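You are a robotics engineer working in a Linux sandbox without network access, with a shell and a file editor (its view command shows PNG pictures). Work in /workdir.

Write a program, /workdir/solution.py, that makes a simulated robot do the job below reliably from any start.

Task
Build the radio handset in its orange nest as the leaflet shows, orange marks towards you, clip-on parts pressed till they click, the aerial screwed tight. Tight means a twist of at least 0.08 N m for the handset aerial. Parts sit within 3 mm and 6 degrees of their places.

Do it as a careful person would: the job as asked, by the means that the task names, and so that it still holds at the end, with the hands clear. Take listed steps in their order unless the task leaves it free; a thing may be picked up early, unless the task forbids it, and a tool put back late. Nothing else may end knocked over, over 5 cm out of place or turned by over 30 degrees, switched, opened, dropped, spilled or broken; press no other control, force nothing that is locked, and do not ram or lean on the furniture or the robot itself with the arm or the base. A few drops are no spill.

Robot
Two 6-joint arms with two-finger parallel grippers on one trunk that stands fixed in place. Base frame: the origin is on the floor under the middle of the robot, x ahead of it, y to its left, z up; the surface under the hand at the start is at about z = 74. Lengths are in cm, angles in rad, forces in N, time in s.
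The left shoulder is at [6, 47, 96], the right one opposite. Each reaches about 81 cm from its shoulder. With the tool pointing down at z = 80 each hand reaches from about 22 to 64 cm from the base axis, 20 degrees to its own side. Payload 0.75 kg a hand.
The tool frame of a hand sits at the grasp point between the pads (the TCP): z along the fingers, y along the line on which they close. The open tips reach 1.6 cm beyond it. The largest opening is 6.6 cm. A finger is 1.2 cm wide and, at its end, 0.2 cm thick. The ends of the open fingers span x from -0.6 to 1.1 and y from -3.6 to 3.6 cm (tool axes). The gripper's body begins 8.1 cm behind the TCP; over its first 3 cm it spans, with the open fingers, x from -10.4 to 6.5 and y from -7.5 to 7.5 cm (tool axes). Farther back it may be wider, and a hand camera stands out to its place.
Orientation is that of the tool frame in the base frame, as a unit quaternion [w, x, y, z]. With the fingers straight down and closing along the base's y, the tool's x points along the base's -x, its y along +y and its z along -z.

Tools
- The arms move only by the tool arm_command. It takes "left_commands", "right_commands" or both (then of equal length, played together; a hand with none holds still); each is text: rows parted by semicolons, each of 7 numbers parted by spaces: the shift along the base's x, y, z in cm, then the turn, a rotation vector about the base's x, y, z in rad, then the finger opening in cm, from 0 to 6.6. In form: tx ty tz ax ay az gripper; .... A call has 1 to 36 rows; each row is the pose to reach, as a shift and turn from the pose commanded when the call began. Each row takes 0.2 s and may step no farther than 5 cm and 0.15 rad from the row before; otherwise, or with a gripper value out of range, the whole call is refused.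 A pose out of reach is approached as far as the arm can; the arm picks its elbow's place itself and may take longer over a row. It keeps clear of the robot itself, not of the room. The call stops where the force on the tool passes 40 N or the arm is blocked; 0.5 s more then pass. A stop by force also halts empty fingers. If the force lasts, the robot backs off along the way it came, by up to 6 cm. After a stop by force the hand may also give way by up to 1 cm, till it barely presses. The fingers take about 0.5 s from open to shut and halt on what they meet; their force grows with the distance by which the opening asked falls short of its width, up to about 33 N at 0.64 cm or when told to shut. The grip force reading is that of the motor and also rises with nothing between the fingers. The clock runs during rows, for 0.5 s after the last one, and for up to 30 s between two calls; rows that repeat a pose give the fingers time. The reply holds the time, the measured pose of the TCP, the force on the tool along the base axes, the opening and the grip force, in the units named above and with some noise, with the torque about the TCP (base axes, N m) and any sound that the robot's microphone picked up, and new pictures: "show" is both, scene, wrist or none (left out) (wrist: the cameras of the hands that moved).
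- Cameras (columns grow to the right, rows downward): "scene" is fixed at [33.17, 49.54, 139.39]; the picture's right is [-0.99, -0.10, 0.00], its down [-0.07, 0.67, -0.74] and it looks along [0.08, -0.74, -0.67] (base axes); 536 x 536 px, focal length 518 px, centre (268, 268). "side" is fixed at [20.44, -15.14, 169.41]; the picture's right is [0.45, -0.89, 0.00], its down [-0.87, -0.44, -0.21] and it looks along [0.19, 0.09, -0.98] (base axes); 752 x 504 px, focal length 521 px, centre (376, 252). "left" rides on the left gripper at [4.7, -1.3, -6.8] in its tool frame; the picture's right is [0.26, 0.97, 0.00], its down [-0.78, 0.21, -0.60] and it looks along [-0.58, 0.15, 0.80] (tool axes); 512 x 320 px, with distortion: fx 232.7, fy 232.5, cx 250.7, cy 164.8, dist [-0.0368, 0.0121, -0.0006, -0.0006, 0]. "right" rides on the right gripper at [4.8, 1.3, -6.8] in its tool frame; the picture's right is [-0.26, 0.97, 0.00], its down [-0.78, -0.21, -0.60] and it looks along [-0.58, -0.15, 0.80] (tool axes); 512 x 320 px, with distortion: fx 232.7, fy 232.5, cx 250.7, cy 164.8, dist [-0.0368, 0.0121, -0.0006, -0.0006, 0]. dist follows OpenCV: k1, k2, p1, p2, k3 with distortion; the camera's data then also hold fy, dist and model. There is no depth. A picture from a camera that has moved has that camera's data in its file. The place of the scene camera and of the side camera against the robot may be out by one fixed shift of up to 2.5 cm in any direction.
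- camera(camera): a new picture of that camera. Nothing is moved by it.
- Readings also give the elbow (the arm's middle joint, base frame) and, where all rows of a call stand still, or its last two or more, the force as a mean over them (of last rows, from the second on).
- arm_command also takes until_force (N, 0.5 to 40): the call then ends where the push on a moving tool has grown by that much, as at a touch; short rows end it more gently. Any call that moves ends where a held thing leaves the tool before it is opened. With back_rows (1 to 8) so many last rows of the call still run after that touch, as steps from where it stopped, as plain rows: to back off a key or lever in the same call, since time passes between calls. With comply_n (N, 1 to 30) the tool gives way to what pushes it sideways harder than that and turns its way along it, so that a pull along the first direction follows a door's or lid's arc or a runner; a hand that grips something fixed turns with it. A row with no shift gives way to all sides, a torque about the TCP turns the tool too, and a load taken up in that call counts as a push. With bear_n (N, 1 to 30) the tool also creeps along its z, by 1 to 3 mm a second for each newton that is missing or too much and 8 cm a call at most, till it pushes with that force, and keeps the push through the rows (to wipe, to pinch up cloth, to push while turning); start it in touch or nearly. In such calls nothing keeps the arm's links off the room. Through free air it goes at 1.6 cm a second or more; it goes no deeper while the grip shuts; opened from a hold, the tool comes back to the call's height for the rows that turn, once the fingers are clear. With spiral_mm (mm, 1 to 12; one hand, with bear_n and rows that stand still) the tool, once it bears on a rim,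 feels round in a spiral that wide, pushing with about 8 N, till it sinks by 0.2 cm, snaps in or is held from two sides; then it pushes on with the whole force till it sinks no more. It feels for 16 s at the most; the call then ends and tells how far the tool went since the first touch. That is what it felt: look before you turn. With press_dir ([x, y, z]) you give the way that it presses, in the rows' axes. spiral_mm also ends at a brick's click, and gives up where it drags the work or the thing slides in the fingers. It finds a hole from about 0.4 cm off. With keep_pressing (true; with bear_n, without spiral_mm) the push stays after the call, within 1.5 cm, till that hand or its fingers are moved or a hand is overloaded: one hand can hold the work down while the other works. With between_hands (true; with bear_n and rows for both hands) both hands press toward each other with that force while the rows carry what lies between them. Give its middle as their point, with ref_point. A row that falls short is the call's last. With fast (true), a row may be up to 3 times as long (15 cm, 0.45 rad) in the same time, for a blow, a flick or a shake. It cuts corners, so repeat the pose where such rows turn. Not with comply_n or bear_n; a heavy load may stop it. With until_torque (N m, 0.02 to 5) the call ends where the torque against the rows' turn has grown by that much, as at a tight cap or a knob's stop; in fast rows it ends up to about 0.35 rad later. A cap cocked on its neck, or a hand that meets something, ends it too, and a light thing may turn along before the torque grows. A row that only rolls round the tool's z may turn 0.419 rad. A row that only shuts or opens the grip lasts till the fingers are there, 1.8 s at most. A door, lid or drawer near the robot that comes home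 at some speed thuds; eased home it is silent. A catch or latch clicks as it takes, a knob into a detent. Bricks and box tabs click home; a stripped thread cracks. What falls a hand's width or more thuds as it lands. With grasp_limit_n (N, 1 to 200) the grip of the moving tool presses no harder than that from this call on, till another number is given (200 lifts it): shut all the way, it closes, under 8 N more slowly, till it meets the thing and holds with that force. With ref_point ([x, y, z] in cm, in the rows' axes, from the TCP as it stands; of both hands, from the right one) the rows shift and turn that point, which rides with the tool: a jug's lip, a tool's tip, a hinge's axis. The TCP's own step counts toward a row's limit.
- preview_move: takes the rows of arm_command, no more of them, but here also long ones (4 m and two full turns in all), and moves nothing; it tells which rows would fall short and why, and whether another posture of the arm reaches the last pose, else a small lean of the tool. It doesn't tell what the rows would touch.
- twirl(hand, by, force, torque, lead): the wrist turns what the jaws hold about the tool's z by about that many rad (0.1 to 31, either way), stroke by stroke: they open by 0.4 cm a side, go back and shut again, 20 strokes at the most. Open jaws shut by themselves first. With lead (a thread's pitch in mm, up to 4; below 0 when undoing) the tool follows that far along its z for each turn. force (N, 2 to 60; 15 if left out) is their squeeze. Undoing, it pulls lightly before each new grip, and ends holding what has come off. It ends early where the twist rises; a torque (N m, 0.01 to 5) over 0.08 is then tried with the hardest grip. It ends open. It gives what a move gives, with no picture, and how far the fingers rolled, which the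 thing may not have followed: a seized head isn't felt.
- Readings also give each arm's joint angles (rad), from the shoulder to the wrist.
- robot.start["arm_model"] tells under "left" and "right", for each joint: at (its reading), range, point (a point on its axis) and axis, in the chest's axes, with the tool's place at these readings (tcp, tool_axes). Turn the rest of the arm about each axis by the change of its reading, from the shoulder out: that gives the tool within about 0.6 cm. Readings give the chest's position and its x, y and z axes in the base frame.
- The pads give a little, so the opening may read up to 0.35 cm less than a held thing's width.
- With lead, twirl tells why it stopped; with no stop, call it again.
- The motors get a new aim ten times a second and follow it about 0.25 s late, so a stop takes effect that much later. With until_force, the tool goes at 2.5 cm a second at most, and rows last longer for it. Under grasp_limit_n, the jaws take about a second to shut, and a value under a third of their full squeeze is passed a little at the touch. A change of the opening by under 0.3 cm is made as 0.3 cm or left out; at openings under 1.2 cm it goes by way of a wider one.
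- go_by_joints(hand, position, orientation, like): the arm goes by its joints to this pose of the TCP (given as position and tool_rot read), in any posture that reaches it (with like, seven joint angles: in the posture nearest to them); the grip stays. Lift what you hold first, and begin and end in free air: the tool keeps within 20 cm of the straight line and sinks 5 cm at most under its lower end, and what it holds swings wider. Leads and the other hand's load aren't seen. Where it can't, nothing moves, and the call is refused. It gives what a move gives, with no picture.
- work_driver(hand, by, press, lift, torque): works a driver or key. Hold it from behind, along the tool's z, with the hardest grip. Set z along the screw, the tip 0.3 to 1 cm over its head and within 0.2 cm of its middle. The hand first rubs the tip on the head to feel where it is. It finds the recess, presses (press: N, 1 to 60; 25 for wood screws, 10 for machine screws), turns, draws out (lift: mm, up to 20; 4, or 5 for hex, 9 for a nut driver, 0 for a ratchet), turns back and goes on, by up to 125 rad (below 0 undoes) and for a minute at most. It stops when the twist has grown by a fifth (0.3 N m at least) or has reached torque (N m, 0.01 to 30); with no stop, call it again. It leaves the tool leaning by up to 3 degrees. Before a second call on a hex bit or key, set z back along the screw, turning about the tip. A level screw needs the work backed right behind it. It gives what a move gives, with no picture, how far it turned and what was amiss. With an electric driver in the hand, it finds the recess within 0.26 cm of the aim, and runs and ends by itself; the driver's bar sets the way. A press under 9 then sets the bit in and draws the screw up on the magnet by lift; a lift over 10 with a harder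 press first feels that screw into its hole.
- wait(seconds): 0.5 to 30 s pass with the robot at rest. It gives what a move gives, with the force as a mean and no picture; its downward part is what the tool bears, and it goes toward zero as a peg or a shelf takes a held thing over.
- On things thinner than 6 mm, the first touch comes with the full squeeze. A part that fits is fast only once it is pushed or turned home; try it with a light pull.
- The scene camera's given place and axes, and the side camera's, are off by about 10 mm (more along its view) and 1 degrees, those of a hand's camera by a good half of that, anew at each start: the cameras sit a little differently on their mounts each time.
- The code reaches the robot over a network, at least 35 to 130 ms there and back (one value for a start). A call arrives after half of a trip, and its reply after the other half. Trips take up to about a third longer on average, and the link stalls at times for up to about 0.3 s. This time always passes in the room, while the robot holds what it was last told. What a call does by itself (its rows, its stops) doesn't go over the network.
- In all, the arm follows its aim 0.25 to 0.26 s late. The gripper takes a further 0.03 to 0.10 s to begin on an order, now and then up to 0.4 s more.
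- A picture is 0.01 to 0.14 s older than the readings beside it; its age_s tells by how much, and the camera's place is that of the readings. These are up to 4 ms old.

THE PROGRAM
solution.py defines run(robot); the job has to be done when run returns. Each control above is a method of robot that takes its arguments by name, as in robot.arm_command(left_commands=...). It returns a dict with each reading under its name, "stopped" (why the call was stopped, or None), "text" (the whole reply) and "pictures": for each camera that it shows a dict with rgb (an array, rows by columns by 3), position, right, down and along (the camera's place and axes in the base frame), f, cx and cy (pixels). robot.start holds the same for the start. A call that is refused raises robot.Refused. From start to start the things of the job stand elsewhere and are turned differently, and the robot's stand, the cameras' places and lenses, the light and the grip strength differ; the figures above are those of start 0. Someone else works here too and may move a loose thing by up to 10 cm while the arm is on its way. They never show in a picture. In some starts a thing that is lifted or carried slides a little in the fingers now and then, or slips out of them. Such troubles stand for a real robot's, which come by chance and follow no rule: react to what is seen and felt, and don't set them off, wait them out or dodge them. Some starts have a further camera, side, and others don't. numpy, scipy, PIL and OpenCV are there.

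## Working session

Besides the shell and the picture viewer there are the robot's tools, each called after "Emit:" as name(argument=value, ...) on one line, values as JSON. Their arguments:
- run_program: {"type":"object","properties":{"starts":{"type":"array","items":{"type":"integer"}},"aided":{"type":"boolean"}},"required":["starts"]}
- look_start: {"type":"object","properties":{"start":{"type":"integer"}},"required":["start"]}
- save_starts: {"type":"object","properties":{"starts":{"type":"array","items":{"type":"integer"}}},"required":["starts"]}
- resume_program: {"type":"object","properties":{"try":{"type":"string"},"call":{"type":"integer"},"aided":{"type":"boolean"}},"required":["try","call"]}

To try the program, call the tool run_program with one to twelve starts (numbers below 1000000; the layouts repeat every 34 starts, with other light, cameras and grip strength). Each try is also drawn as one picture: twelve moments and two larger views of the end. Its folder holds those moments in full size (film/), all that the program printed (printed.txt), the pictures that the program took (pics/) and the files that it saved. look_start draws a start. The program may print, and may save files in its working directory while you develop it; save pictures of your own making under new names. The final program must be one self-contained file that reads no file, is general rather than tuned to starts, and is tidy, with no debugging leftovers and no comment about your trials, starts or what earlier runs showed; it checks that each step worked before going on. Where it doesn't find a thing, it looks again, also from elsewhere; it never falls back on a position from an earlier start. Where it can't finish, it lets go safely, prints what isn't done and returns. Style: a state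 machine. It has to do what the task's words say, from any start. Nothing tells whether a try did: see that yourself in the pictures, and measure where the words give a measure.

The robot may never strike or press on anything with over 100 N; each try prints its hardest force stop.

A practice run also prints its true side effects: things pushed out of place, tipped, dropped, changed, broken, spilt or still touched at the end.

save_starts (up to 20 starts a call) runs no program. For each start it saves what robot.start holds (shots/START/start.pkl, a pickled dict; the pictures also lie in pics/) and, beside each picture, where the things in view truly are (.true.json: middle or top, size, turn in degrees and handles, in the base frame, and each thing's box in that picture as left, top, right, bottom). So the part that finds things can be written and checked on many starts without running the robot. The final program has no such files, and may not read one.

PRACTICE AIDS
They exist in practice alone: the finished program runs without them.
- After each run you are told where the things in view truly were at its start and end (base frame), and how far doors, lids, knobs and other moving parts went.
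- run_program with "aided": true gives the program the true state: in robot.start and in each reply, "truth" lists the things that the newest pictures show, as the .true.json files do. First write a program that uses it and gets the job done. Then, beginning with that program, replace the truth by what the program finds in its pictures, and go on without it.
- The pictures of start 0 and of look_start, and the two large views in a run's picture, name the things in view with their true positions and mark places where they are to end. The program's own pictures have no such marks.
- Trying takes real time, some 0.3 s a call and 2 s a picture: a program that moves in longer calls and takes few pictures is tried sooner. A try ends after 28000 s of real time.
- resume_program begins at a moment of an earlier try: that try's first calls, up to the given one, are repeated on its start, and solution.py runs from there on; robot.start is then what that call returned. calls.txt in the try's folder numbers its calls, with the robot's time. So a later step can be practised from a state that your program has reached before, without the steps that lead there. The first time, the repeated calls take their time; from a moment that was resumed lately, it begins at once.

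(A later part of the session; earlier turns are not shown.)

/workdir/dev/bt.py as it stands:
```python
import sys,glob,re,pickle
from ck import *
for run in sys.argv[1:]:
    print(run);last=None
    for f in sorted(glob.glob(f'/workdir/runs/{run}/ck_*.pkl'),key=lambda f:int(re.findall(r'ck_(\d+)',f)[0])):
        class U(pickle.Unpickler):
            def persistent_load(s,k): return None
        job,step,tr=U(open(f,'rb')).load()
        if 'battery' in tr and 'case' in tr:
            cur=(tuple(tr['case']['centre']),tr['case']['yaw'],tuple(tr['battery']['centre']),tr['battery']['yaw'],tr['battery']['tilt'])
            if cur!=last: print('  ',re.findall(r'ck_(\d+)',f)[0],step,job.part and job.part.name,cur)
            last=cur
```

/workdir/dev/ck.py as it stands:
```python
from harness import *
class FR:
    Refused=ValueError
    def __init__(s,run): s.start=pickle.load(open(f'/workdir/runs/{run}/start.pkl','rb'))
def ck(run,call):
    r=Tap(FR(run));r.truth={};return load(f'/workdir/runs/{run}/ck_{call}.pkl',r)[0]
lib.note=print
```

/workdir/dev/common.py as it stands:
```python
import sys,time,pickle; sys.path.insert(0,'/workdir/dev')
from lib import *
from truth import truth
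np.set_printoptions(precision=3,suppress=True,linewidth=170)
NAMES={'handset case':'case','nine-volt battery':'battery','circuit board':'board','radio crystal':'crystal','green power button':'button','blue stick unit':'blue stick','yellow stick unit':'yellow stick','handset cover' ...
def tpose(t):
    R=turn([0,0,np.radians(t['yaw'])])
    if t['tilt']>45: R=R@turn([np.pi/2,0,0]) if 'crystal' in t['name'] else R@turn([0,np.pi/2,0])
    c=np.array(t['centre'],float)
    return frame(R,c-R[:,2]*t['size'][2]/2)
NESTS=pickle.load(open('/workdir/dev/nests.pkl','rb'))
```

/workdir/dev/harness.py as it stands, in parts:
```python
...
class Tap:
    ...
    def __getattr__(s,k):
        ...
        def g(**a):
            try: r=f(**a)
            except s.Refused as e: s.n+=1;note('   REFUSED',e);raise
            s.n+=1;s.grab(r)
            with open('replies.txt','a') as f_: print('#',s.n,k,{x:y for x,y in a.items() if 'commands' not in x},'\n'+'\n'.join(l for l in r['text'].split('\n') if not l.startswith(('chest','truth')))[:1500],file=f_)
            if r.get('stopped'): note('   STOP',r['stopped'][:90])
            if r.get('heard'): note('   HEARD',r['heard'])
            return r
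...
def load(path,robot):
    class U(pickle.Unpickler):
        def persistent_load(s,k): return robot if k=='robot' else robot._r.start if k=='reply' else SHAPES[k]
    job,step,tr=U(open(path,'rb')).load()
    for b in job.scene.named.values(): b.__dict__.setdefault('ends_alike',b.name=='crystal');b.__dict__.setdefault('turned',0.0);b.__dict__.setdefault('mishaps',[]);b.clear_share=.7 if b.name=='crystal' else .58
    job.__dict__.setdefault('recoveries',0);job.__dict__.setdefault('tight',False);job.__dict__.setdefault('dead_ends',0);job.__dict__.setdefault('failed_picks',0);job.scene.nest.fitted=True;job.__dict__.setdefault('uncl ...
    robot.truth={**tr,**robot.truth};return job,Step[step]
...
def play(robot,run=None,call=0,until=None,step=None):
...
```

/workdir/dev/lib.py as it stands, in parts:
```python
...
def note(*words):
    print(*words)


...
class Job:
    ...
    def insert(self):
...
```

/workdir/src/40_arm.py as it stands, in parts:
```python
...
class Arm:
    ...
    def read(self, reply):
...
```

```bash
cd /workdir; python3 - <<'P'
import re
s=open('dev/harness.py').read()
s=s.replace("""            if r.get('stopped'): note(""","""            with open('bat.txt','a') as f_:
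                tr={NAMES.get(t['name']):t for t in r.get('truth') or []}
                if 'case' in tr: print(s.n,round(s.t,1),k[:4],*[(*tr[n]['centre'],tr[n]['yaw'],tr[n]['tilt']) for n in('case','battery') if n in tr],file=f_)
            if r.get('stopped'): note(""")
open('dev/harness.py','w').write(s)
P
cat > solution.py <<'P'
import sys; sys.path.insert(0,'/workdir/dev')
from harness import *
def run(robot): play(robot,'040_start72',192,until=lambda job,step: step.name=='LOCATE' and job.part.name=='lens')
P
cat src/40_arm.py src/55_motion.py; sed -n '/== LOCATE aerial call 192/,/== LOCATE lens/p' runs/040_start72/notes.txt | grep -v "\[v" | cut -c1-150
```

```text
# ---------------------------------------------------------------- the arms

SIDES = {'left': 1, 'right': -1}
UPPER_ARM, FOREARM, HAND = np.array([5.955, 0, 30.0]), 30.0, 19.97
CRANK = np.arctan2(UPPER_ARM[0], UPPER_ARM[2])
LOWEST = np.array([-2.9, -1.7, CRANK + 0.27, -2.9, 0.25, -2.93])
HIGHEST = np.array([2.9, 1.2, 2.9, 2.9, 2.08, 2.93])
DOWN = np.diag([-1.0, 1.0, -1.0])
WIDEST = 6.6

# The joints are springs (N m per rad) that sag under the arm's weight and stick within a band (rad).
STIFFNESS = np.array([90.0, 225.0, 215.0, 48.0, 78.0, 20.0])
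SAG_BY_TOOL = np.array([0, 0.15, 0.10, 0.35, 0.35, 0]) * 1e-3
SAG_BY_WRIST = np.array([0, 0.26, 0.23, 0, 0, 0]) * 1e-3
BAND = np.array([4.3, 2.5, 8.0, 1.5, 1.5, 3.5]) * 1e-3
BAND_BY_SAG = np.array([0, 0.5, 0, 0, 0, 0])


class Setback(Exception):
    """A step did not work out; the message says how."""


def strain(joints):
    """What speaks against postures; without bound where they cannot be taken."""
    room = np.minimum(joints - LOWEST, HIGHEST - joints)
    cost = (np.maximum(0, 1 - room / [0.2, 0.2, 0.25, 0.3, 0.25, 0.25]) ** 2) @ [1, 2, 4, 2, 3, 1] + 0.15 * joints[..., 3] ** 2
    return np.where((room > 0).all(axis=-1), cost, np.inf)


def spins(axis, angles):
    """Rotations about the y (1) or z (2) axis."""
    out = np.zeros(np.shape(angles) + (3, 3))
    a, b = (axis + 1) % 3, (axis + 2) % 3
    out[..., axis, axis] = 1
    out[..., a, a] = out[..., b, b] = np.cos(angles)
    out[..., b, a] = np.sin(angles)
    out[..., a, b] = -out[..., b, a]
    return out


class Linkage:
    """The geometry of one arm: waist, shoulder, elbow, forearm roll, wrist pitch, wrist roll."""

    def __init__(self, side, chest):
        self.shoulder = np.asarray(chest, float) + [6.0, 47.0 * SIDES[side], 0]
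        self.signs = np.where([1, 0, 0, 1, 0, 1], -SIDES[side], 1)

    def chain(self, joints):
        """The tool's pose, and a point on and the direction of each joint's axis."""
        rotation, place, points, axes = np.eye(3), self.shoulder + 0 * joints[..., :3], [], []
        links = (0 * Z, UPPER_ARM, 0 * Z, FOREARM * Z, 0 * Z, HAND * Z)
        for axis, sign, angle, link in zip((2, 1, 1, 2, 1, 2), self.signs, np.transpose(joints), links):
            rotation = rotation @ spins(axis, sign * angle)
            points.append(place)
            axes.append(sign * rotation[..., axis])
            place = place + rotation @ link
        return frame(rotation, place), np.array(points), np.array(axes)

    def tool(self, joints):
        return self.chain(joints)[0]

    def jacobian(self, joints, point=None):
        """How the tool turns, and how a point on it shifts, for each joint (base axes)."""
        tool, points, axes = self.chain(joints)
        return np.c_[axes, np.cross(axes, (tool[:3, 3] if point is None else point) - points)].T

    def solve(self, poses):
        """Joint angles for one tool pose or many; out of reach, the elbow comes out straight."""
        wrist = poses[..., :3, 3] - HAND * poses[..., :3, 2] - self.shoulder
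        upper = np.linalg.norm(UPPER_ARM)
        bend = np.arccos(np.clip(((wrist ** 2).sum(axis=-1) - upper ** 2 - FOREARM ** 2) / (2 * upper * FOREARM), -1, 1))
        waist = np.arctan2(wrist[..., 1], wrist[..., 0])
        lean = (np.arctan2(np.hypot(wrist[..., 0], wrist[..., 1]), wrist[..., 2])
                - np.arctan2(FOREARM * np.sin(bend), upper + FOREARM * np.cos(bend)))
        rest = np.swapaxes(spins(2, waist) @ spins(1, lean + bend), -1, -2) @ poses[..., :3, :3]
        return self.signs * np.stack([waist, lean - CRANK, bend + CRANK, np.arctan2(rest[..., 1, 2], rest[..., 0, 2]),
                                      np.arccos(np.clip(rest[..., 2, 2], -1, 1)),
                                      np.arctan2(rest[..., 2, 1], -rest[..., 2, 0])], -1)

    def sag(self, joints):
        tool, points, axes = self.chain(joints)
        return (SAG_BY_TOOL * np.cross(tool[:3, 3] - points, axes)[:, 2]
                + SAG_BY_WRIST * np.cross(points[4] - points, axes)[:, 2])


class Arm:
    """Moves one arm in the joint angles that its motors read, making up for sag and friction."""

    def __init__(self, robot, side):
        self.robot, self.side = robot, side
        self.linkage = Linkage(side, robot.start['chest position'])
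        self.bias, self.lean = np.zeros(6), np.zeros(6)
        self.aim, self.opening = None, WIDEST
        self.clicked, self.popped, self.lost = False, False, True
        self.read(robot.start)

    def read(self, reply):
        self.reply = reply
        joints = np.delete(reply[self.side + '_joint angles'], 2)
        missing = reply[self.side + '_position'] - self.linkage.tool(joints)[:3, 3]
        self.joints = joints + np.linalg.pinv(self.linkage.jacobian(joints)[3:]) @ missing
        self.width = reply[self.side + '_width']
        self.force = np.array(reply.get(self.side + '_mean force', reply[self.side + '_wrist_force']), float)
        self.clicked |= any(word in str(reply.get('heard')) for word in ('snap', 'click'))
        self.popped |= 'pop' in str(reply.get('heard'))

    def regain(self):
        """Makes the commanded pose known again; for free air only."""
        aim = np.clip(self.joints - self.linkage.sag(self.joints), LOWEST - 0.1, HIGHEST + 0.1)
        pose = self.linkage.tool(aim)
        self.aim, self.bias, self.lean = aim, np.zeros(6), np.zeros(6)
        with suppress(self.robot.Refused):
            self.read(self.robot.go_by_joints(hand=self.side, position=pose[:3, 3].tolist(), like=np.insert(aim, 2, 0).tolist(),
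                                              orientation=np.roll(Rotation.from_matrix(pose[:3, :3]).as_quat(), 1).tolist()))
            self.lost = False

    def aim_for(self, joints, lean):
        sag = self.linkage.sag(joints)
        return joints - sag - self.bias + lean * (BAND + BAND_BY_SAG * np.abs(sag))

    def send(self, aims, openings=None, **options):
        """Commands these joint angles, a row each, or more rows where the step is too long for one."""
        rows, before = [], self.aim
        for aim, opening in zip(aims, np.broadcast_to(self.opening if openings is None else openings, len(aims))):
            step = np.linalg.norm(gap(self.linkage.tool(before), self.linkage.tool(aim)).reshape(2, 3), axis=1)
            count = int(max(step / [0.145, 4.8])) + 1
            rows += [(before + (aim - before) * k / count, opening) for k in range(1, count + 1)]
            before = aim
        while rows:
            now, rows = rows[:36], rows[36:]
            origin = self.linkage.tool(self.aim)
            poses = [self.linkage.tool(aim) for aim, _ in now]
            text = ';'.join(' '.join(f'{number:.5f}' for number in (*(pose - origin)[:3, 3],
                                                                    *rotvec(pose[:3, :3] @ origin[:3, :3].T), opening))
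                            for pose, (_, opening) in zip(poses, now))
            self.read(self.robot.arm_command(**{self.side + '_commands': text}, **({} if rows else options)))
            self.aim, self.opening = now[-1]
            if self.reply['stopped']:
                self.aim, self.lost = self.aim_for(self.joints, 0), True
                if 'until_torque' in options and 'torque' in self.reply['stopped']:
                    return
                raise Setback(f'the {self.side} arm was stopped: {self.reply["stopped"]}')

    def follow(self, path, openings=None, **options):
        """Goes through these joint angles, leaning on each joint the way that it has to go."""
        aims, before = [], self.joints
        for joints in path:
            self.lean = np.clip(self.lean + (joints - before) / 0.001, -1, 1)
            aims.append(self.aim_for(joints, self.lean))
            before = joints
        self.send(aims, openings, **options)

    def give(self, joints, force, point=None, torque=(0, 0, 0)):
        """By how much the joints yield when the tool pushes with this force at a point."""
        return self.linkage.jacobian(joints, point).T @ np.r_[torque, np.asarray(force) / 100] / STIFFNESS
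# ---------------------------------------------------------------- moving a hand


class HandView(View):
    """A picture from a hand's camera."""

    def __init__(self, picture, hand, width):
        super().__init__(picture)
        self.hand, self.joints, self.width = hand, hand.arm.joints, width
        block_fingers(self, hand.calibration.mount, self.width)

    @property
    def pose(self):
        return self.hand.calibration.tool(self.joints) @ self.hand.calibration.mount

    def sees(self, body):
        """The body's pose in the camera's axes, as far as it is known."""
        return inverse(self.pose) @ body.pose


def line(start, goal, count):
    step = np.r_[rotvec(goal[:3, :3] @ start[:3, :3].T), (goal - start)[:3, 3]]
    return [frame(turn(k * step[:3]) @ start[:3, :3], start[:3, 3] + k * step[3:]) for k in np.linspace(0, 1, count)]


class Hand:
    """An arm with its gripper and camera, moved in true poses."""

    FAST, SLOW, TURN = 4.2, 0.5, 0.135

    def __init__(self, robot, side, belief):
        self.robot, self.side, self.belief = robot, side, belief
        self.arm = Arm(robot, side)
        view = View(robot.start['pictures'][side])
        mount, _ = find_mount(view, inverse(self.arm.linkage.tool(self.arm.joints)) @ view.told, self.arm.width)
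        self.calibration = Calibration(self.arm.linkage, mount)
        belief.reset(self.calibration, np.diag(Calibration.SPREADS ** 2))
        self.load, self.held_width, self.trunk = None, 0.0, 17.6
        self.parking = frame(turn(-0.6 * SIDES[side] * Z) @ DOWN, (30, 43 * SIDES[side], 101))

    @property
    def pose(self):
        return self.calibration.tool(self.arm.joints)

    def joints_for(self, tool):
        return np.clip(self.calibration.joints_for(tool), LOWEST - 0.05, HIGHEST + 0.05)

    def postures(self, tools, stiffness=2):
        """The readings at many tool poses and what speaks against each; stiffness weighs a stretched elbow."""
        joints = self.calibration.joints_for(tools, self.arm.joints)
        cost = strain(joints) + stiffness * np.maximum(0, 1.15 - joints[:, 2]) ** 2
        near = np.isfinite(cost) & (tools[:, 0, 3] < self.trunk + 20)
        cost[near] += np.where(self.meets_trunk(joints[near]), np.inf, 0)
        return joints, cost

    def meets_trunk(self, joints):
        corners = placed(self.arm.linkage.tool(joints), CORNERS)
        return ((corners[..., 0] < self.trunk) & (corners[..., 2] < 87.5)).any(axis=1)

    def joints_along(self, tools):
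        path = np.unwrap([self.calibration.joints_for(tool) for tool in tools], axis=0)
        return np.clip(path, LOWEST - 0.05, HIGHEST + 0.05)

    def run(self, path, stride, opening=None, look=False):
        """Goes along a dense path of joint angles, easing in and out, at most stride a row."""
        tools = [self.arm.linkage.tool(joints) for joints in path]
        steps = np.array([gap(a, b) for a, b in zip(tools, tools[1:])]).reshape(-1, 2, 3)
        lengths = np.maximum((np.linalg.norm(steps, axis=2) / [self.TURN, stride]).max(axis=1),
                             np.abs(np.diff(path, axis=0)).max(axis=1) / 0.16)
        marks = np.r_[0, np.cumsum(lengths)]
        speeds, ramp = np.ones(1), 1.5 + stride / 2
        while speeds.sum() < marks[-1] or speeds.max() * ramp > len(speeds) + 1:
            counts = np.arange(1, len(speeds) + 2)
            speeds = np.minimum(1, np.minimum(counts, counts[::-1]) / ramp)
        places = np.cumsum(speeds) * marks[-1] / speeds.sum()
        rows = np.array([np.interp(places, marks, angles) for angles in np.transpose(path)]).T
        if look:
            self.arm.follow([*rows, rows[-1]], opening, show='wrist')
        else:
            self.arm.follow(rows, opening)
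        if self.load and not self.holding:
            raise Setback(f'the {self.load.name} has left the fingers')
        return self.view(self.arm.reply) if look else None

    @property
    def holding(self):
        return self.load is not None and self.arm.width > max(0.5 * self.held_width, self.held_width - 0.9)

    def may_have_slid(self, amount):
        pads = apply(inverse(self.load.local), [PAD_X, 0, 1])
        self.belief.loosen(self.load, amount ** 2 * spreads(self.load.local, np.eye(3), (0.015, 0.035, 0.015), (0.15, 0.03, 0.12), pads))

    def view(self, reply):
        self.belief.drift(self.calibration, self.arm.joints)
        return HandView(reply['pictures'][self.side], self, self.arm.width)

    def swing(self, joints, look=False):
        """Goes straight by the joints; for free air only."""
        self.arm.bias /= 2
        return self.run(np.linspace(self.arm.joints, joints, 20), self.FAST, look=look)

    def glide(self, goal, stride=2.0, opening=None, look=False):
        """Goes in a straight line."""
        return self.run(self.joints_along(line(self.pose, goal, 8)), stride, opening, look)

    def points(self, opening=None):
        """Points on the gripper and its load, in the tool's axes."""
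        groups = list(gripper_points(*np.sort([self.arm.width, opening or self.arm.width]).round(1)))
        return np.vstack(groups + ([apply(self.load.local, self.load.shape.table[::5, :3])] if self.load else []))

    def travel(self, goal, relief, opening=None, look=False):
        """Goes up, over all things and down to the goal."""
        start, points = self.pose, self.points(opening)
        for rise in (0, 1.5, 3, 5, 7, 9, 12, 15):
            top = max(start[2, 3], goal[2, 3]) + rise
            up, down = (self.joints_along(line(pose, raised(pose, top - pose[2, 3]), 6)) for pose in (start, goal))
            over = np.linspace(up[-1], down[-1], 30)
            tools = np.array([self.calibration.tool(joints) for joints in over])
            if relief.headroom(tools, points, 1.5).min() > 1.5 and not self.meets_trunk(over[1:-1]).any():
                break
        self.arm.bias /= 2
        return self.run(np.vstack([up, over, down[::-1]]), self.FAST, opening, look)

    def miss(self, goal, point=(PAD_X, 0, TIP)):
        """How far a point of the tool is from where the goal wants it."""
        return apply(self.pose, point) - apply(goal, point)

    def learn(self, goal):
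        """Makes up, from now on, for some of what the arm has missed a goal in free air by."""
        self.arm.bias = self.arm.bias + 0.4 * (self.arm.joints - self.joints_for(goal))

    def settle(self, goal, tolerance, point=(PAD_X, 0, TIP), tries=5):
        for _ in range(tries):
            miss = self.miss(goal, point)
            if np.linalg.norm(miss * [1, 1, 0.5]) < tolerance:
                break
            self.arm.follow([self.joints_for(goal)])
            self.learn(goal)

    def land(self, goal, height):
        """Comes straight down on the goal from this height over it."""
        above = raised(goal, height)
        lift = raised(self.pose, above[2, 3] - self.pose[2, 3])
        way = [lift] * 2 if lift[2, 3] > self.pose[2, 3] + 0.3 else []
        way += [above] * 2 + [raised(goal, height * share) for share in (0.6, 0.3, 0.1, 0)]
        self.arm.follow(self.joints_along(way))

    def press(self, goal, point, force):
        """Pushes a point of the tool down, at the height where it is, with about this force."""
        joints = self.joints_for(raised(goal, self.miss(goal, point)[2]))
        aim = self.arm.aim_for(joints, 0) + self.arm.give(joints, -force * Z, apply(self.arm.linkage.tool(joints), point))
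        self.arm.send([self.arm.aim + (aim - self.arm.aim) * share for share in (0.5, 1, 1)])

    def orbit(self, pose, axis, start, end, push=0.0):
        """The aims that take the tool round an upright axis, from one turn of the pose to another, pushing down."""
        angles = np.linspace(start, end, int(abs(end - start) / 0.13) + 2)
        path = self.joints_along([spun(pose, angle, axis) for angle in angles])
        return [self.arm.aim_for(joints, 0.6 * np.clip((joints - before) / 0.002, -1, 1)) + self.arm.give(joints, -push * Z)
                for before, joints in zip(path, path[1:])]

    def blank(self, width):
        """A view that only tells what the fingers hide when they are so far apart."""
        return HandView(self.robot.start['pictures'][self.side], self, width)

    def grip(self, opening, squeeze=FULL_SQUEEZE):
        self.arm.send([self.arm.aim], opening, grasp_limit_n=squeeze)

    def aimed(self, eyes, targets, azimuths):
        """The tool poses from which the camera sees the targets just beyond the fingertips, with these azimuths upwards."""
        along = unit(np.subtract(targets, eyes))
        right = unit(np.cross(along, spins(2, azimuths)[..., 0]))
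        return frame(np.stack([right, np.cross(along, right), along], -1) @ turn(-0.2 * X), eyes) @ inverse(self.calibration.mount)

    def viewpoints(self, targets, distance, relief):
        """Tool poses that can be taken to see one of the targets from this far, and what speaks against each."""
        compass = np.arange(8) * np.pi / 4
        ways = [Z] + [unit(Z + lean * turn(bearing * Z) @ X) for lean in (0.35, 0.85) for bearing in compass]
        targets, ways, azimuths = map(np.array, zip(*product(targets, ways, compass)))
        tools = self.aimed(targets + distance * ways, targets, azimuths)
        joints, costs = self.postures(tools, 1)
        keep = (costs < 4) & (tools[:, 2, 2] < -0.5)
        keep[keep] = relief.headroom(tools[keep], np.vstack(gripper_points(WIDEST, WIDEST))[::2], 2.0) > 2.0
        return tools[keep], costs[keep] + 0.25 * np.abs(joints[keep] - self.arm.joints).max(axis=1)
== LOCATE aerial call 192 t 598 cpu 182
   see cover:0.92 nest:0.68 aerial:0.84 yellow cap:0.92 | [-0.   -0.    0.    0.01  0.01 -0.01]
   inspect aerial 0.84 0.88 0.73 [-0.   -0.    0.01  0.08 -0.07 -0.21]
== PLAN aerial call 193 t 603 cpu 184
   plan aerial [('right', 4.4, -38)]
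== PICK aerial call 193 t 603 cpu 185
   see aerial:0.80 nest:1.00 | [ 0.    0.   -0.    0.02  0.   -0.  ]
   miss [-0.    0.   -0.02]
   width 1.85 of 1.9 miss [ 0.02  0.08 -0.02] 32.5
   see aerial:0.76 | [ 0.01  0.03  0.   -0.12  0.01  0.02]
== INSERT aerial call 199 t 623 cpu 187
   vantage [0.  0.  0.3]
   see cover:0.88 aerial:0.73 blue stick:0.66 button:0.81 yellow stick:0.63 | [ 0.    0.01  0.   -0.03  0.01  0.01]
   peck [0. 0.] [-0.05  0.01  0.64] [-0.07 -0.14  0.41] [2.3 2.3 7.2] False 1.85
== RELEASE aerial call 202 t 632 cpu 189
   see cover:0.95 aerial:0.72 blue stick:0.72 yellow stick:0.60 | [ 0.    0.02 -0.    0.02 -0.02  0.28]
   seated off [ 0.    0.02 -0.    0.02 -0.02  0.29]
== LOCATE aerial call 205 t 636 cpu 191
   see cover:0.93 nest:0.73 aerial:0.83 blue stick:0.80 yellow stick:0.78 button:0.70 | [-0.01 -0.03  0.    0.02 -0.01 -0.01]
   inspect aerial 0.83 0.9 0.52 [-0.   -0.03 -0.01  0.09 -0.   -0.23]
== PLAN aerial call 206 t 642 cpu 193
   plan aerial [('left', 2.2, -8)]
== PICK aerial call 206 t 642 cpu 193
   see cover:0.88 nest:0.63 aerial:0.68 blue stick:0.80 button:0.74 | [ 0.    0.    0.   -0.03 -0.03  0.  ]
   miss [-0.02 -0.02 -0.03]
   width 1.85 of 1.9 miss [-0.   -0.01 -0.04] 32.4
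== SCREW aerial call 211 t 660 cpu 195
   sweep 0.7000000000000002 -0.7
   stroke 0.7 0.7 [ 0.02  0.03 -0.02  0.08] [0. 0. 0. 0.]  
   back [0.08 0.17 0.17]
   stroke 1.4 2.1 [ 0.06 -0.01  0.13  0.09] [0. 0. 0. 0.]  
   back [0.08 0.14 0.2 ]
   stroke 1.4 3.5 [0.04 0.02 0.09 0.09] [0.   0.01 0.03 0.01]  
   back [0.14 0.19 0.04]
   stroke 1.39 4.9 [ 0.02 -0.03 -0.02  0.13] [-0.02 -0.05 -0.11  0.04]  
   back [0.02 0.14 0.08]
   stroke 1.4 6.3 [ 0.02 -0.02  0.02  0.11] [-0.01 -0.02 -0.02  0.02]  
   back [0.13 0.1  0.01]
   stroke 1.4 7.7 [-0.01 -0.04 -0.03  0.06] [-0.03 -0.03 -0.04 -0.03]  
   back [0.01 0.11 0.03]
   stroke 1.4 9.1 [-0.01 -0.1  -0.05  0.07] [-0.03 -0.09 -0.06 -0.02]  
   back [0.05 0.2  0.  ]
   stroke 1.4 10.5 [-0.    0.02 -0.08  0.07] [-0.03  0.05 -0.06 -0.02]  
   back [0.13 0.1  0.03]
   stroke 1.4 11.9 [-0.03 -0.09 -0.02  0.1 ] [-0.02 -0.06  0.    0.03]  
   back [0.06 0.13 0.  ]
   stroke 1.39 13.3 [0.06 0.01 0.01 0.09] [0.06 0.05 0.04 0.02]  
   back [ 0.06  0.1  -0.06]
   stroke 1.4 14.7 [-0.01 -0.06 -0.11  0.13] [-0.01 -0.03 -0.09  0.06]  
   back [0.02 0.14 0.01]
   stroke 1.39 16.1 [ 0.09 -0.04  0.01  0.11] [0.1  0.02 0.06 0.02]  
   back [ 0.1   0.16 -0.01]
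   stroke 1.4 17.5 [0.06 0.02 0.01 0.1 ] [0.06 0.06 0.03 0.  ]  
   back [-0.04  0.07 -0.  ]
   stroke 1.4 18.9 [ 0.02  0.1  -0.04  0.2 ] [-0.04  0.14 -0.05  0.1 ]  balked
   back [ 0.1   0.26 -0.42]
   stroke 0.69 19.6 [ 0.    0.09 -0.15  0.25] [-0.05  0.14 -0.16  0.15] firm balked
   back [-0.02  0.11 -0.3 ]
   stroke 0.69 20.3 [-0.03  0.36 -0.38  0.27] [-0.08  0.4  -0.39  0.17] firm balked
== RELEASE aerial call 258 t 791 cpu 197
   see cover:0.96 nest:0.93 aerial:0.70 | [-0.   -0.    0.    0.   -0.01 -0.03]
   seated off [-0.   -0.    0.    0.01 -0.01 -0.02]
== VERIFY aerial call 261 t 794 cpu 199
   sits 0.72 0.38 True
>> The aerial is fitted.
   truth [48.2, 7.0, 83.5] -61.0 0
== LOCATE lens call 261 t 794 cpu 200
```

Emit:
resume_program(try="040_start72", call=192, aided=true)

```text
start 72: the program ran to its end; ended at 793 s after 70 calls; force stops 0; side effects: none; picture: runs/041_start72/film.png
truly, at the start (base frame, cm): handset case middle [34.5, 4.0, 74.8], turned -101.0 degrees; nine-volt battery middle [39.6, -6.9, 74.8], turned -1.0 degrees; circuit board middle [51.2, 27.3, 74.8], turned 90.0 degrees; radio crystal middle [32.5, -6.6, 74.4], turned 19.0 degrees; green power button middle [41.8, -13.9, 74.6], turned -147.0 degrees; blue stick unit middle [30.5, 15.1, 75.3], turned 89.0 degrees; yellow stick unit middle [54.3, -13.5, 75.3], turned 15.0 degrees; handset cover middle [60.3, 11.0, 76.0], turned -89.0 degrees; handset aerial middle [58.7, -5.4, 78.5], turned -73.0 degrees; red lamp lens middle [40.4, 26.1, 74.7], turned 90.0 degrees; blue thumb cap middle [38.9, -18.4, 74.7], turned -13.0 degrees; yellow thumb cap middle [51.0, -18.1, 74.7], turned 160.0 degrees; new white gear middle [40.2, 45.5, 75.1], turned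 -90.0 degrees; handset leaflet middle [76.0, 16.9, 87.3], turned -89.0 degrees; green gear middle [47.2, 55.9, 76.2], turned -90.0 degrees
truly, at the end (base frame, cm): handset case middle [46.7, 7.0, 75.4], turned -90.0 degrees; nine-volt battery middle [46.7, 7.0, 75.8], turned -91.0 degrees; circuit board middle [46.7, 7.0, 76.6], turned -91.0 degrees; radio crystal middle [47.8, 7.0, 77.7], turned 90.0 degrees; green power button middle [45.4, 5.9, 78.3], turned -153.0 degrees; blue stick unit middle [46.7, 11.2, 78.6], turned 89.0 degrees; yellow stick unit middle [46.7, 2.8, 78.6], turned -91.0 degrees; handset cover middle [46.7, 7.0, 77.8], turned -91.0 degrees; handset aerial middle [48.2, 7.0, 83.5], turned -61.0 degrees; red lamp lens middle [40.4, 26.1, 74.7], turned 90.0 degrees; blue thumb cap middle [38.9, -18.4, 74.7], turned -13.0 degrees; yellow thumb cap middle [51.0, -18.1, 74.7], turned 160.0 degrees; handset leaflet middle [76.0, 16.9, 87.3], turned -89.0 degrees; green cell middle [43.5, -56.2, 76.1], turned -50.0 degrees; green cell middle [49.7, -56.2, 76.1], turned 30.0 degrees; green cell middle [49.7, -62.0, 76.1], turned -10.0 degrees
```

```bash
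cd /workdir; awk '{print}' runs/041_start72/bat.txt | tr -d '(),' | awk '{printf "%s %s  c %s %s %s %s  b %s %s %s %s %s d %.1f\n",$1,$3,$4,$5,$7,$8,$9,$10,$11,$12,$13,$10-$5}' | head -75
```

```text
193 arm_  c 46.6 7.1 -90.0 0  b 46.6 7.0 75.8 -90.0 0 d -0.1
194 arm_  c 46.6 7.1 -90.0 0  b 46.6 7.0 75.8 -90.0 0 d -0.1
195 arm_  c 46.6 7.1 -90.0 0  b 46.6 7.0 75.8 -90.0 0 d -0.1
196 arm_  c 46.6 7.1 -90.0 0  b 46.6 7.0 75.8 -90.0 0 d -0.1
197 arm_  c 46.6 7.1 -90.0 0  b 46.6 7.0 75.8 -90.0 0 d -0.1
198 arm_  c 46.6 7.1 -90.0 0  b 46.6 7.0 75.8 -90.0 0 d -0.1
199 arm_  c 46.6 7.1 -90.0 0  b 46.6 7.0 75.8 -90.0 0 d -0.1
200 arm_  c 46.6 7.1 -90.0 0  b 46.6 7.0 75.8 -90.0 0 d -0.1
201 arm_  c 46.6 7.1 -90.0 0  b 46.6 7.0 75.8 -90.0 0 d -0.1
202 arm_  c 46.7 7.1 -90.0 0  b 46.6 7.0 75.8 -90.0 0 d -0.1
203 arm_  c 46.6 6.9 -90.0 0  b 46.6 6.9 75.8 -90.0 0 d 0.0
204 arm_  c 46.6 7.0 -90.0 0  b 46.6 6.9 75.8 -90.0 0 d -0.1
205 arm_  c 46.6 7.0 -90.0 0  b 46.6 6.9 75.8 -90.0 0 d -0.1
206 arm_  c 46.6 7.0 -90.0 0  b 46.6 6.9 75.8 -90.0 0 d -0.1
207 arm_  c 46.6 7.0 -90.0 0  b 46.6 6.9 75.8 -90.0 0 d -0.1
208 arm_  c 46.6 7.0 -90.0 0  b 46.6 6.9 75.8 -90.0 0 d -0.1
209 arm_  c 46.6 7.0 -90.0 0  b 46.6 6.9 75.8 -90.0 0 d -0.1
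210 arm_  c 46.6 7.0 -90.0 0  b 46.6 6.9 75.8 -90.0 0 d -0.1
211 arm_  c 46.6 7.0 -90.0 0  b 46.6 6.9 75.8 -90.0 0 d -0.1
212 arm_  c 46.6 6.9 -90.0 0  b 46.6 6.9 75.8 -90.0 0 d 0.0
213 arm_  c 46.6 6.9 -90.0 0  b 46.6 6.9 75.8 -90.0 0 d 0.0
214 arm_  c 46.6 6.9 -90.0 0  b 46.6 6.9 75.8 -90.0 0 d 0.0
215 arm_  c 46.7 6.9 -90.0 0  b 46.6 6.9 75.8 -90.0 0 d 0.0
216 arm_  c 46.7 7.0 -90.0 0  b 46.6 6.9 75.8 -90.0 0 d -0.1
217 arm_  c 46.7 7.0 -90.0 0  b 46.6 6.9 75.8 -90.0 0 d -0.1
218 arm_  c 46.7 6.9 -90.0 0  b 46.7 6.9 75.8 -90.0 0 d 0.0
219 arm_  c 46.7 6.9 -90.0 0  b 46.7 6.9 75.8 -90.0 0 d 0.0
220 arm_  c 46.7 7.0 -90.0 0  b 46.7 6.9 75.8 -90.0 0 d -0.1
221 arm_  c 46.7 6.9 -90.0 0  b 46.7 6.9 75.8 -90.0 0 d 0.0
222 arm_  c 46.7 7.0 -90.0 0  b 46.6 6.9 75.8 -90.0 0 d -0.1
223 arm_  c 46.6 7.0 -90.0 0  b 46.6 7.0 75.8 -90.0 0 d 0.0
224 arm_  c 46.7 7.0 -90.0 0  b 46.7 6.9 75.8 -90.0 0 d -0.1
225 arm_  c 46.7 7.0 -90.0 0  b 46.6 7.0 75.8 -90.0 0 d 0.0
226 arm_  c 46.7 7.0 -90.0 0  b 46.6 7.0 75.8 -90.0 0 d 0.0
227 arm_  c 46.7 7.0 -90.0 0  b 46.6 7.0 75.9 -90.0 0 d 0.0
228 arm_  c 46.6 7.0 -90.0 0  b 46.6 7.0 75.8 -90.0 0 d 0.0
229 arm_  c 46.6 7.0 -90.0 0  b 46.6 7.0 75.8 -90.0 0 d 0.0
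230 arm_  c 46.6 7.0 -90.0 0  b 46.6 7.0 75.8 -90.0 0 d 0.0
231 arm_  c 46.6 7.0 -90.0 0  b 46.6 7.0 75.8 -90.0 0 d 0.0
232 arm_  c 46.6 7.0 -90.0 0  b 46.6 7.0 75.8 -90.0 0 d 0.0
233 arm_  c 46.7 6.9 -90.0 0  b 46.7 6.9 75.8 -90.0 0 d 0.0
234 arm_  c 46.6 7.0 -90.0 0  b 46.6 7.0 75.8 -90.0 0 d 0.0
235 arm_  c 46.6 7.0 -90.0 0  b 46.6 7.0 75.8 -90.0 0 d 0.0
236 arm_  c 46.6 7.0 -90.0 0  b 46.6 7.0 75.8 -90.0 0 d 0.0
237 arm_  c 46.7 7.0 -90.0 0  b 46.6 7.0 75.8 -90.0 0 d 0.0
238 arm_  c 46.6 7.0 -90.0 0  b 46.6 7.0 75.8 -90.0 0 d 0.0
239 arm_  c 46.6 6.9 -90.0 0  b 46.6 7.0 75.8 -90.0 0 d 0.1
240 arm_  c 46.6 7.0 -90.0 0  b 46.6 7.0 75.8 -90.0 0 d 0.0
241 arm_  c 46.7 6.9 -90.0 0  b 46.6 7.0 75.8 -90.0 0 d 0.1
242 arm_  c 46.8 6.9 -90.0 0  b 46.7 6.9 75.8 -90.0 0 d 0.0
243 arm_  c 46.7 7.0 -90.0 0  b 46.6 7.0 75.8 -90.0 0 d 0.0
244 arm_  c 46.7 7.0 -90.0 0  b 46.6 7.0 75.8 -90.0 0 d 0.0
245 arm_  c 46.6 7.1 -90.0 0  b 46.6 7.0 75.8 -90.0 0 d -0.1
246 arm_  c 46.6 7.0 -90.0 0  b 46.6 7.0 75.8 -90.0 0 d 0.0
247 arm_  c 46.6 7.0 -90.0 0  b 46.6 7.0 75.8 -90.0 0 d 0.0
248 arm_  c 46.7 6.9 -90.0 0  b 46.7 6.9 75.8 -90.0 0 d 0.0
249 arm_  c 46.6 7.0 -90.0 0  b 46.6 7.0 75.8 -90.0 0 d 0.0
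250 arm_  c 46.7 6.9 -90.0 0  b 46.7 6.9 75.8 -90.0 0 d 0.0
251 arm_  c 46.7 7.0 -90.0 0  b 46.6 7.0 75.8 -90.0 0 d 0.0
252 arm_  c 46.7 7.0 -90.0 0  b 46.7 6.9 75.8 -90.0 0 d -0.1
253 arm_  c 46.7 6.9 -90.0 0  b 46.7 6.9 75.8 -90.0 0 d 0.0
254 arm_  c 46.7 6.9 -90.0 0  b 46.7 6.9 75.8 -90.0 0 d 0.0
255 arm_  c 46.7 6.9 -90.0 0  b 46.6 6.9 75.8 -90.0 0 d 0.0
256 arm_  c 46.7 7.0 -91.0 0  b 46.7 7.0 75.8 -91.0 0 d 0.0
257 arm_  c 46.7 7.0 -90.0 0  b 46.6 7.0 75.8 -90.0 0 d 0.0
258 arm_  c 46.7 7.0 -90.0 0  b 46.6 7.0 75.8 -90.0 0 d 0.0
259 arm_  c 46.7 7.0 -91.0 0  b 46.6 7.0 75.8 -91.0 0 d 0.0
260 arm_  c 46.7 7.0 -91.0 0  b 46.7 7.0 75.8 -91.0 0 d 0.0
261 arm_  c 46.7 7.0 -90.0 0  b 46.7 7.0 75.8 -91.0 0 d 0.0
262 arm_  c 46.7 7.0 -90.0 0  b 46.7 7.0 75.8 -91.0 0 d 0.0
```

```bash
cd /workdir; ls start0 start0/pics pics | head -40; python3 -c "
import json
d=json.load(open('shots/0/pics/000_scene.true.json'));print(d.keys());print(set(k for t in d['things'] for k in t))
print([t['name'] for t in d['things']])"; cd dev; OPENBLAS_NUM_THREADS=1 python3 bt.py 037_start0 038_start13 038_start37 038_start44 038_start57 2>&1 | cut -c1-110 | awk '/^0/{print; next} {last=$0; n++; if (n%3==0) print}' | tail -50
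```

```text
pics:

start0:
pics

start0/pics:
000_left.json
000_left.png
000_right.json
000_right.png
000_scene.json
000_scene.png
000_side.json
000_side.png
dict_keys(['time_s', 'things'])
{'name', 'centre', 'box', 'foot_top_z', 'tilt', 'yaw', 'size'}
['handset case', 'nine-volt battery', 'circuit board', 'radio crystal', 'green power button', 'blue stick unit', 'yellow stick unit', 'handset cover', 'handset aerial', 'red lamp lens', 'blue thumb cap', 'yellow thumb cap', 'new white gear', 'green gear']
037_start0
   201 LOCATE lens ((46.7, -13.0, 75.4), -90.0, (46.7, -13.2, 75.8), -90.0, 0)
038_start13
   26 INSERT case ((27.0, 13.3, 76.1), -81.0, (38.4, -31.9, 74.8), 44.0, 0)
   42 RELEASE battery ((41.6, -8.0, 75.4), -90.0, (41.7, -8.3, 75.9), -89.0, 2)
   67 LOCATE crystal ((41.6, -7.9, 75.4), -90.0, (41.6, -8.2, 75.8), -89.0, 0)
   143 RELEASE button ((41.6, -7.9, 75.4), -90.0, (41.7, -8.3, 75.8), -90.0, 0)
   176 PRESS blue stick ((41.6, -8.0, 75.4), -90.0, (41.6, -8.3, 75.8), -89.0, 0)
   215 LOCATE aerial ((41.6, -8.0, 75.4), -90.0, (41.6, -8.3, 75.8), -90.0, 0)
   261 LOCATE lens ((41.7, -8.0, 75.4), -90.0, (41.7, -8.3, 75.8), -90.0, 0)
   289 RELEASE blue cap ((41.7, -8.0, 75.4), -90.0, (41.6, -8.3, 75.8), -90.0, 0)
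038_start37
   39 INSERT case ((39.7, 2.7, 76.3), 30.0, (42.4, 14.7, 74.8), -24.0, 0)
   55 INSERT battery ((51.7, 7.1, 75.4), -90.0, (42.3, 15.0, 76.1), -23.0, 1)
   77 RELEASE board ((51.6, 7.1, 75.4), -90.0, (51.7, 7.4, 75.8), 90.0, 0)
   113 PICK crystal ((51.7, 7.1, 75.4), -90.0, (51.7, 7.4, 75.8), 90.0, 0)
   154 LOCATE blue stick ((51.6, 7.0, 75.4), -90.0, (51.7, 7.3, 75.8), 90.0, 0)
   202 LOCATE cover ((51.7, 7.1, 75.4), -90.0, (51.7, 7.4, 75.8), 90.0, 0)
   283 PICK lens ((51.7, 7.0, 75.4), -90.0, (51.7, 7.3, 75.8), 90.0, 0)
   321 RELEASE yellow cap ((51.6, 7.0, 75.4), -90.0, (51.7, 7.3, 75.8), 90.0, 0)
038_start44
   42 LAY battery ((59.8, 24.8, 74.8), 105.0, (64.3, -3.4, 76.0), 119.0, 1)
   69 PICK case ((42.5, 12.4, 74.8), 15.0, (38.7, -0.2, 74.8), -139.0, 0)
   83 PICK battery ((51.6, -2.9, 75.4), -90.0, (38.7, -0.2, 74.8), -139.0, 0)
   96 LOCATE board ((51.6, -3.0, 75.4), -90.0, (51.6, -3.1, 75.8), -90.0, 0)
   142 LOCATE button ((51.7, -3.0, 75.4), -90.0, (51.7, -3.1, 75.8), -90.0, 0)
   326 RECOVER button ((51.7, -2.9, 75.4), -90.0, (51.7, -3.1, 75.8), -90.0, 0)
   392 PICK button ((51.6, -3.1, 75.4), -90.0, (51.6, -3.2, 75.8), -90.0, 0)
   510 PICK button ((51.6, -3.1, 75.4), -90.0, (51.6, -3.2, 75.8), -90.0, 0)
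   621 RECOVER button ((51.7, -3.0, 75.4), -90.0, (51.6, -3.2, 75.8), -90.0, 0)
   687 PICK button ((51.6, -3.1, 75.4), -90.0, (51.6, -3.2, 75.8), -90.0, 0)
   798 RECOVER button ((51.7, -3.0, 75.4), -90.0, (51.6, -3.2, 75.8), -90.0, 0)
038_start57
   26 INSERT case ((40.0, 28.0, 76.1), -171.0, (53.7, -21.8, 74.8), 100.0, 0)
   45 LOCATE yellow stick ((51.7, 2.0, 75.4), -90.0, (37.1, -5.9, 74.8), -30.0, 0)
   64 LOCATE board ((51.8, 1.9, 75.4), -90.0, (51.8, 1.8, 75.8), -90.0, 0)
   94 RELEASE crystal ((51.6, 1.9, 75.4), -90.0, (51.6, 1.9, 75.8), -90.0, 0)
   111 LOCATE blue stick ((51.7, 2.0, 75.4), -90.0, (51.6, 1.8, 75.8), -90.0, 0)
   166 RELEASE yellow stick ((51.6, 2.0, 75.4), -90.0, (51.6, 1.8, 75.8), -90.0, 0)
   224 SCREW aerial ((51.6, 2.1, 75.4), -90.0, (51.6, 2.0, 75.8), -89.0, 0)
   300 RELEASE lens ((51.6, 2.1, 75.4), -90.0, (51.7, 2.0, 75.8), -90.0, 0)
   317 LOCATE yellow cap ((51.7, 2.0, 75.4), -90.0, (51.7, 1.9, 75.8), -90.0, 0)
```

View /workdir/start0/pics/000_side.png

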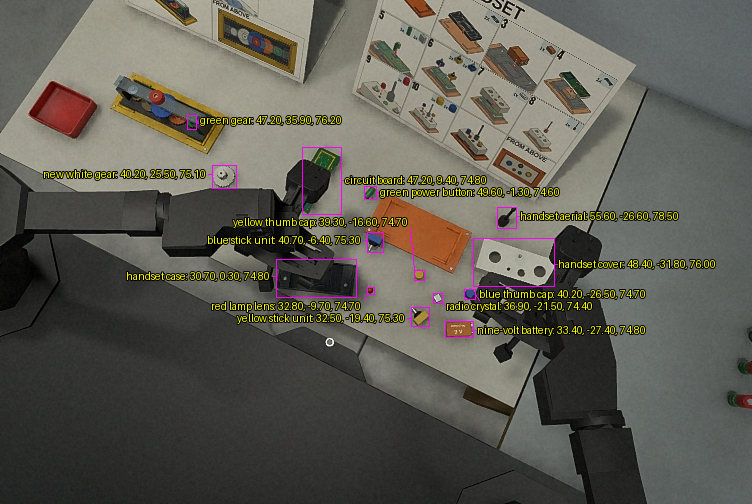

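```bash
cd /workdir; sed -n '/== PICK yellow stick/,/== LOCATE cover/p' runs/040_start87/notes.txt | grep -v "\[v" | cut -c1-170 | tail -62; echo; sed -n '/== PICK battery/,/== RECOVER/p' runs/040_start87/notes.txt | grep -v "\[v" | cut -c1-170 | head -24
```

```text
== LAY yellow stick call 195 t 627 cpu 217
   see nest:0.82 yellow stick:0.96 | [ 0.02  0.01 -0.01 -0.    0.01 -0.01]
   miss [ 0.11  0.12 -0.05]
   see nest:0.83 yellow stick:0.91 case:0.55 board:0.80 | [ 0.02 -0.    0.    0.04 -0.02 -0.  ]
== PLAN yellow stick call 200 t 639 cpu 219
   plan yellow stick [('right', 4.6, 45)]
== PICK yellow stick call 200 t 639 cpu 219
   see yellow stick:0.83 blue cap:0.95 | [-0.01  0.   -0.   -0.01 -0.04 -0.06]
   miss [ 0.06  0.04 -0.01]
   width 2.48 of 2.6 miss [ 0.14 -0.04 -0.01] 33.1
   see yellow stick:0.79 blue cap:0.98 | [-0.   -0.01 -0.01  0.1  -0.01 -0.02]
== INSERT yellow stick call 205 t 654 cpu 221
   vantage [0.  0.  0.2]
   see board:0.74 nest:0.84 case:0.74 cover:0.87 yellow stick:0.81 button:0.69 crystal:0.51 | [-0.    0.01 -0.01  0.02  0.    0.09]
   peck [0. 0.] [0.1  0.1  0.14] [0.14 0.08 0.06] [-7.3 -6.2 10.1] False 2.48
   press 16 [0.15 0.07 0.03] [-4.  -3.1 18. ] False
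   press 22 [ 0.14  0.06 -0.04] [-2.8 -2.2 22.7] False
   HEARD snap
   press 28 [ 0.07 -0.02 -0.17] [-6.6 -4.5 28. ] True
== RELEASE yellow stick call 211 t 669 cpu 224
   HEARD pop
   see nest:0.82 case:0.73 board:0.52 yellow stick:0.83 cover:0.87 button:0.67 crystal:0.45 | [-0.   -0.    0.01 -0.04  0.05  0.03]
   seated off [-0.   -0.    0.01 -0.04  0.05  0.03]
== VERIFY yellow stick call 214 t 672 cpu 226
>> The yellow stick is fitted.
   truth [46.8, 2.9, 78.7] -89.0 0
== REVIEW yellow stick call 214 t 672 cpu 226
   review nest:0.75 board:0.76 case:0.59 yellow stick:0.75 blue stick:0.70 cover:0.83 crystal:0.93 button:0.67 aerial:0.81
== PRESS_AGAIN yellow stick call 215 t 677 cpu 228
>> Setback in PRESS_AGAIN: there is no room to press on the board
== RECOVER yellow stick call 215 t 677 cpu 228
== PRESS_AGAIN yellow stick call 215 t 677 cpu 228
   push 2.1 -32.0
   landed [0.2  0.03 0.  ]
   press 14 [ 0.25  0.01 -0.09] [-4.7 -5.4 13.8] False
   press 21 [ 0.26 -0.01 -0.12] [ 8.3 10.4 21.6] False
   press 27 [ 0.24 -0.04 -0.13] [ -9.5 -12.8  26.9] False
   press 32 [ 0.22 -0.1  -0.15] [-2.5 -5.6 31.9] False
   press 35 [ 0.2  -0.13 -0.15] [-1.4 -3.5 35.5] False
== PRESS_AGAIN yellow stick call 223 t 693 cpu 229
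   push 1.0 -32.0
   landed [ 0.02 -0.08 -0.  ]
   press 14 [ 0.02 -0.09 -0.06] [-4.1 -7.1 14.4] False
   press 21 [ 0.01 -0.11 -0.08] [-7.7 -9.  20.6] False
   press 27 [ 0.   -0.13 -0.08] [-6.6 -8.7 26.4] False
   press 32 [ 0.   -0.15 -0.1 ] [ -6.7 -11.6  30.2] False
   press 35 [ 0.   -0.14 -0.11] [ 2.9  4.2 34.5] False
== PRESS_AGAIN yellow stick call 231 t 704 cpu 229
   push 2.2 -40.0
   landed [0.08 0.12 0.06]
   press 14 [ 0.08  0.11 -0.  ] [ 3.1  7.  13.7] False
   press 21 [ 0.09  0.1  -0.02] [-3.8 -7.5 21.3] False
   press 27 [ 0.08  0.11 -0.04] [ 1.4 -0.1 26.9] False
   press 32 [ 0.07  0.09 -0.05] [ -9.5 -14.6  30.4] False
   press 35 [ 0.06  0.09 -0.05] [ -9.8 -16.3  32.1] False
== PRESS_AGAIN yellow stick call 239 t 716 cpu 229
   push 0.8 -24.0
   landed [0.06 0.   0.14]
   press 14 [ 0.04 -0.08  0.07] [-4.4 -6.7 13.1] False
   HEARD snap
   press 21 [ 0.01 -0.11 -0.07] [-3.3 -3.2 19.4] True
== LOCATE cover call 244 t 723 cpu 230

== PICK battery call 41 t 195 cpu 101
   see case:0.64 nest:0.80 battery:0.83 blue stick:0.74 blue cap:0.95 yellow stick:0.93 cover:0.79 | [ 0.   -0.    0.   -0.05 -0.    0.03]
   miss [ 0.06 -0.12  0.04]
   width 4.69 of 4.8 miss [-0.07 -0.21  0.12] 33.4
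   see nest:0.79 case:0.73 battery:0.89 blue cap:0.97 blue stick:0.88 | [ 0.02 -0.01  0.   -0.02 -0.06  0.03]
== INSERT battery call 48 t 209 cpu 104
   vantage [-3.   0.   0.6]
   see case:0.72 nest:0.94 battery:0.84 | [-0.05  0.03  0.02  0.05  0.05 -0.45]
   see case:0.68 nest:0.88 battery:0.73 | [ 0.07  0.03 -0.02 -0.31  0.37  0.85]
>> Setback in INSERT: the battery is held up well short of its seat
== RECOVER battery call 51 t 222 cpu 108
== PICK battery call 59 t 246 cpu 115
   see nest:0.87 case:0.59 board:0.61 battery:0.88 cover:0.84 | [-0.    0.   -0.01  0.01  0.05 -0.  ]
   miss [-0.12  0.06 -0.06]
   width 2.48 of 2.6 miss [-0.12  0.05 -0.02] 33.4
   STOP stopped in row 3 (left hand): the held thing left the tool; the commanded pose is now the 
>> Setback in PICK: the left arm was stopped: stopped in row 3 (left hand): the held thing left the tool; the commanded pose is now the measured one
== RECOVER battery call 66 t 258 cpu 117
== PICK battery call 70 t 270 cpu 121
   see board:0.82 battery:0.89 | [ 0.   -0.    0.   -0.01  0.01 -0.01]
   miss [ 0.03  0.04 -0.06]
   width 2.48 of 2.6 miss [ 0.01  0.02 -0.08] 32.8
   see board:0.81 battery:0.87 | [-0.    0.02  0.01 -0.05 -0.03  0.04]
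== INSERT battery call 75 t 281 cpu 122
```

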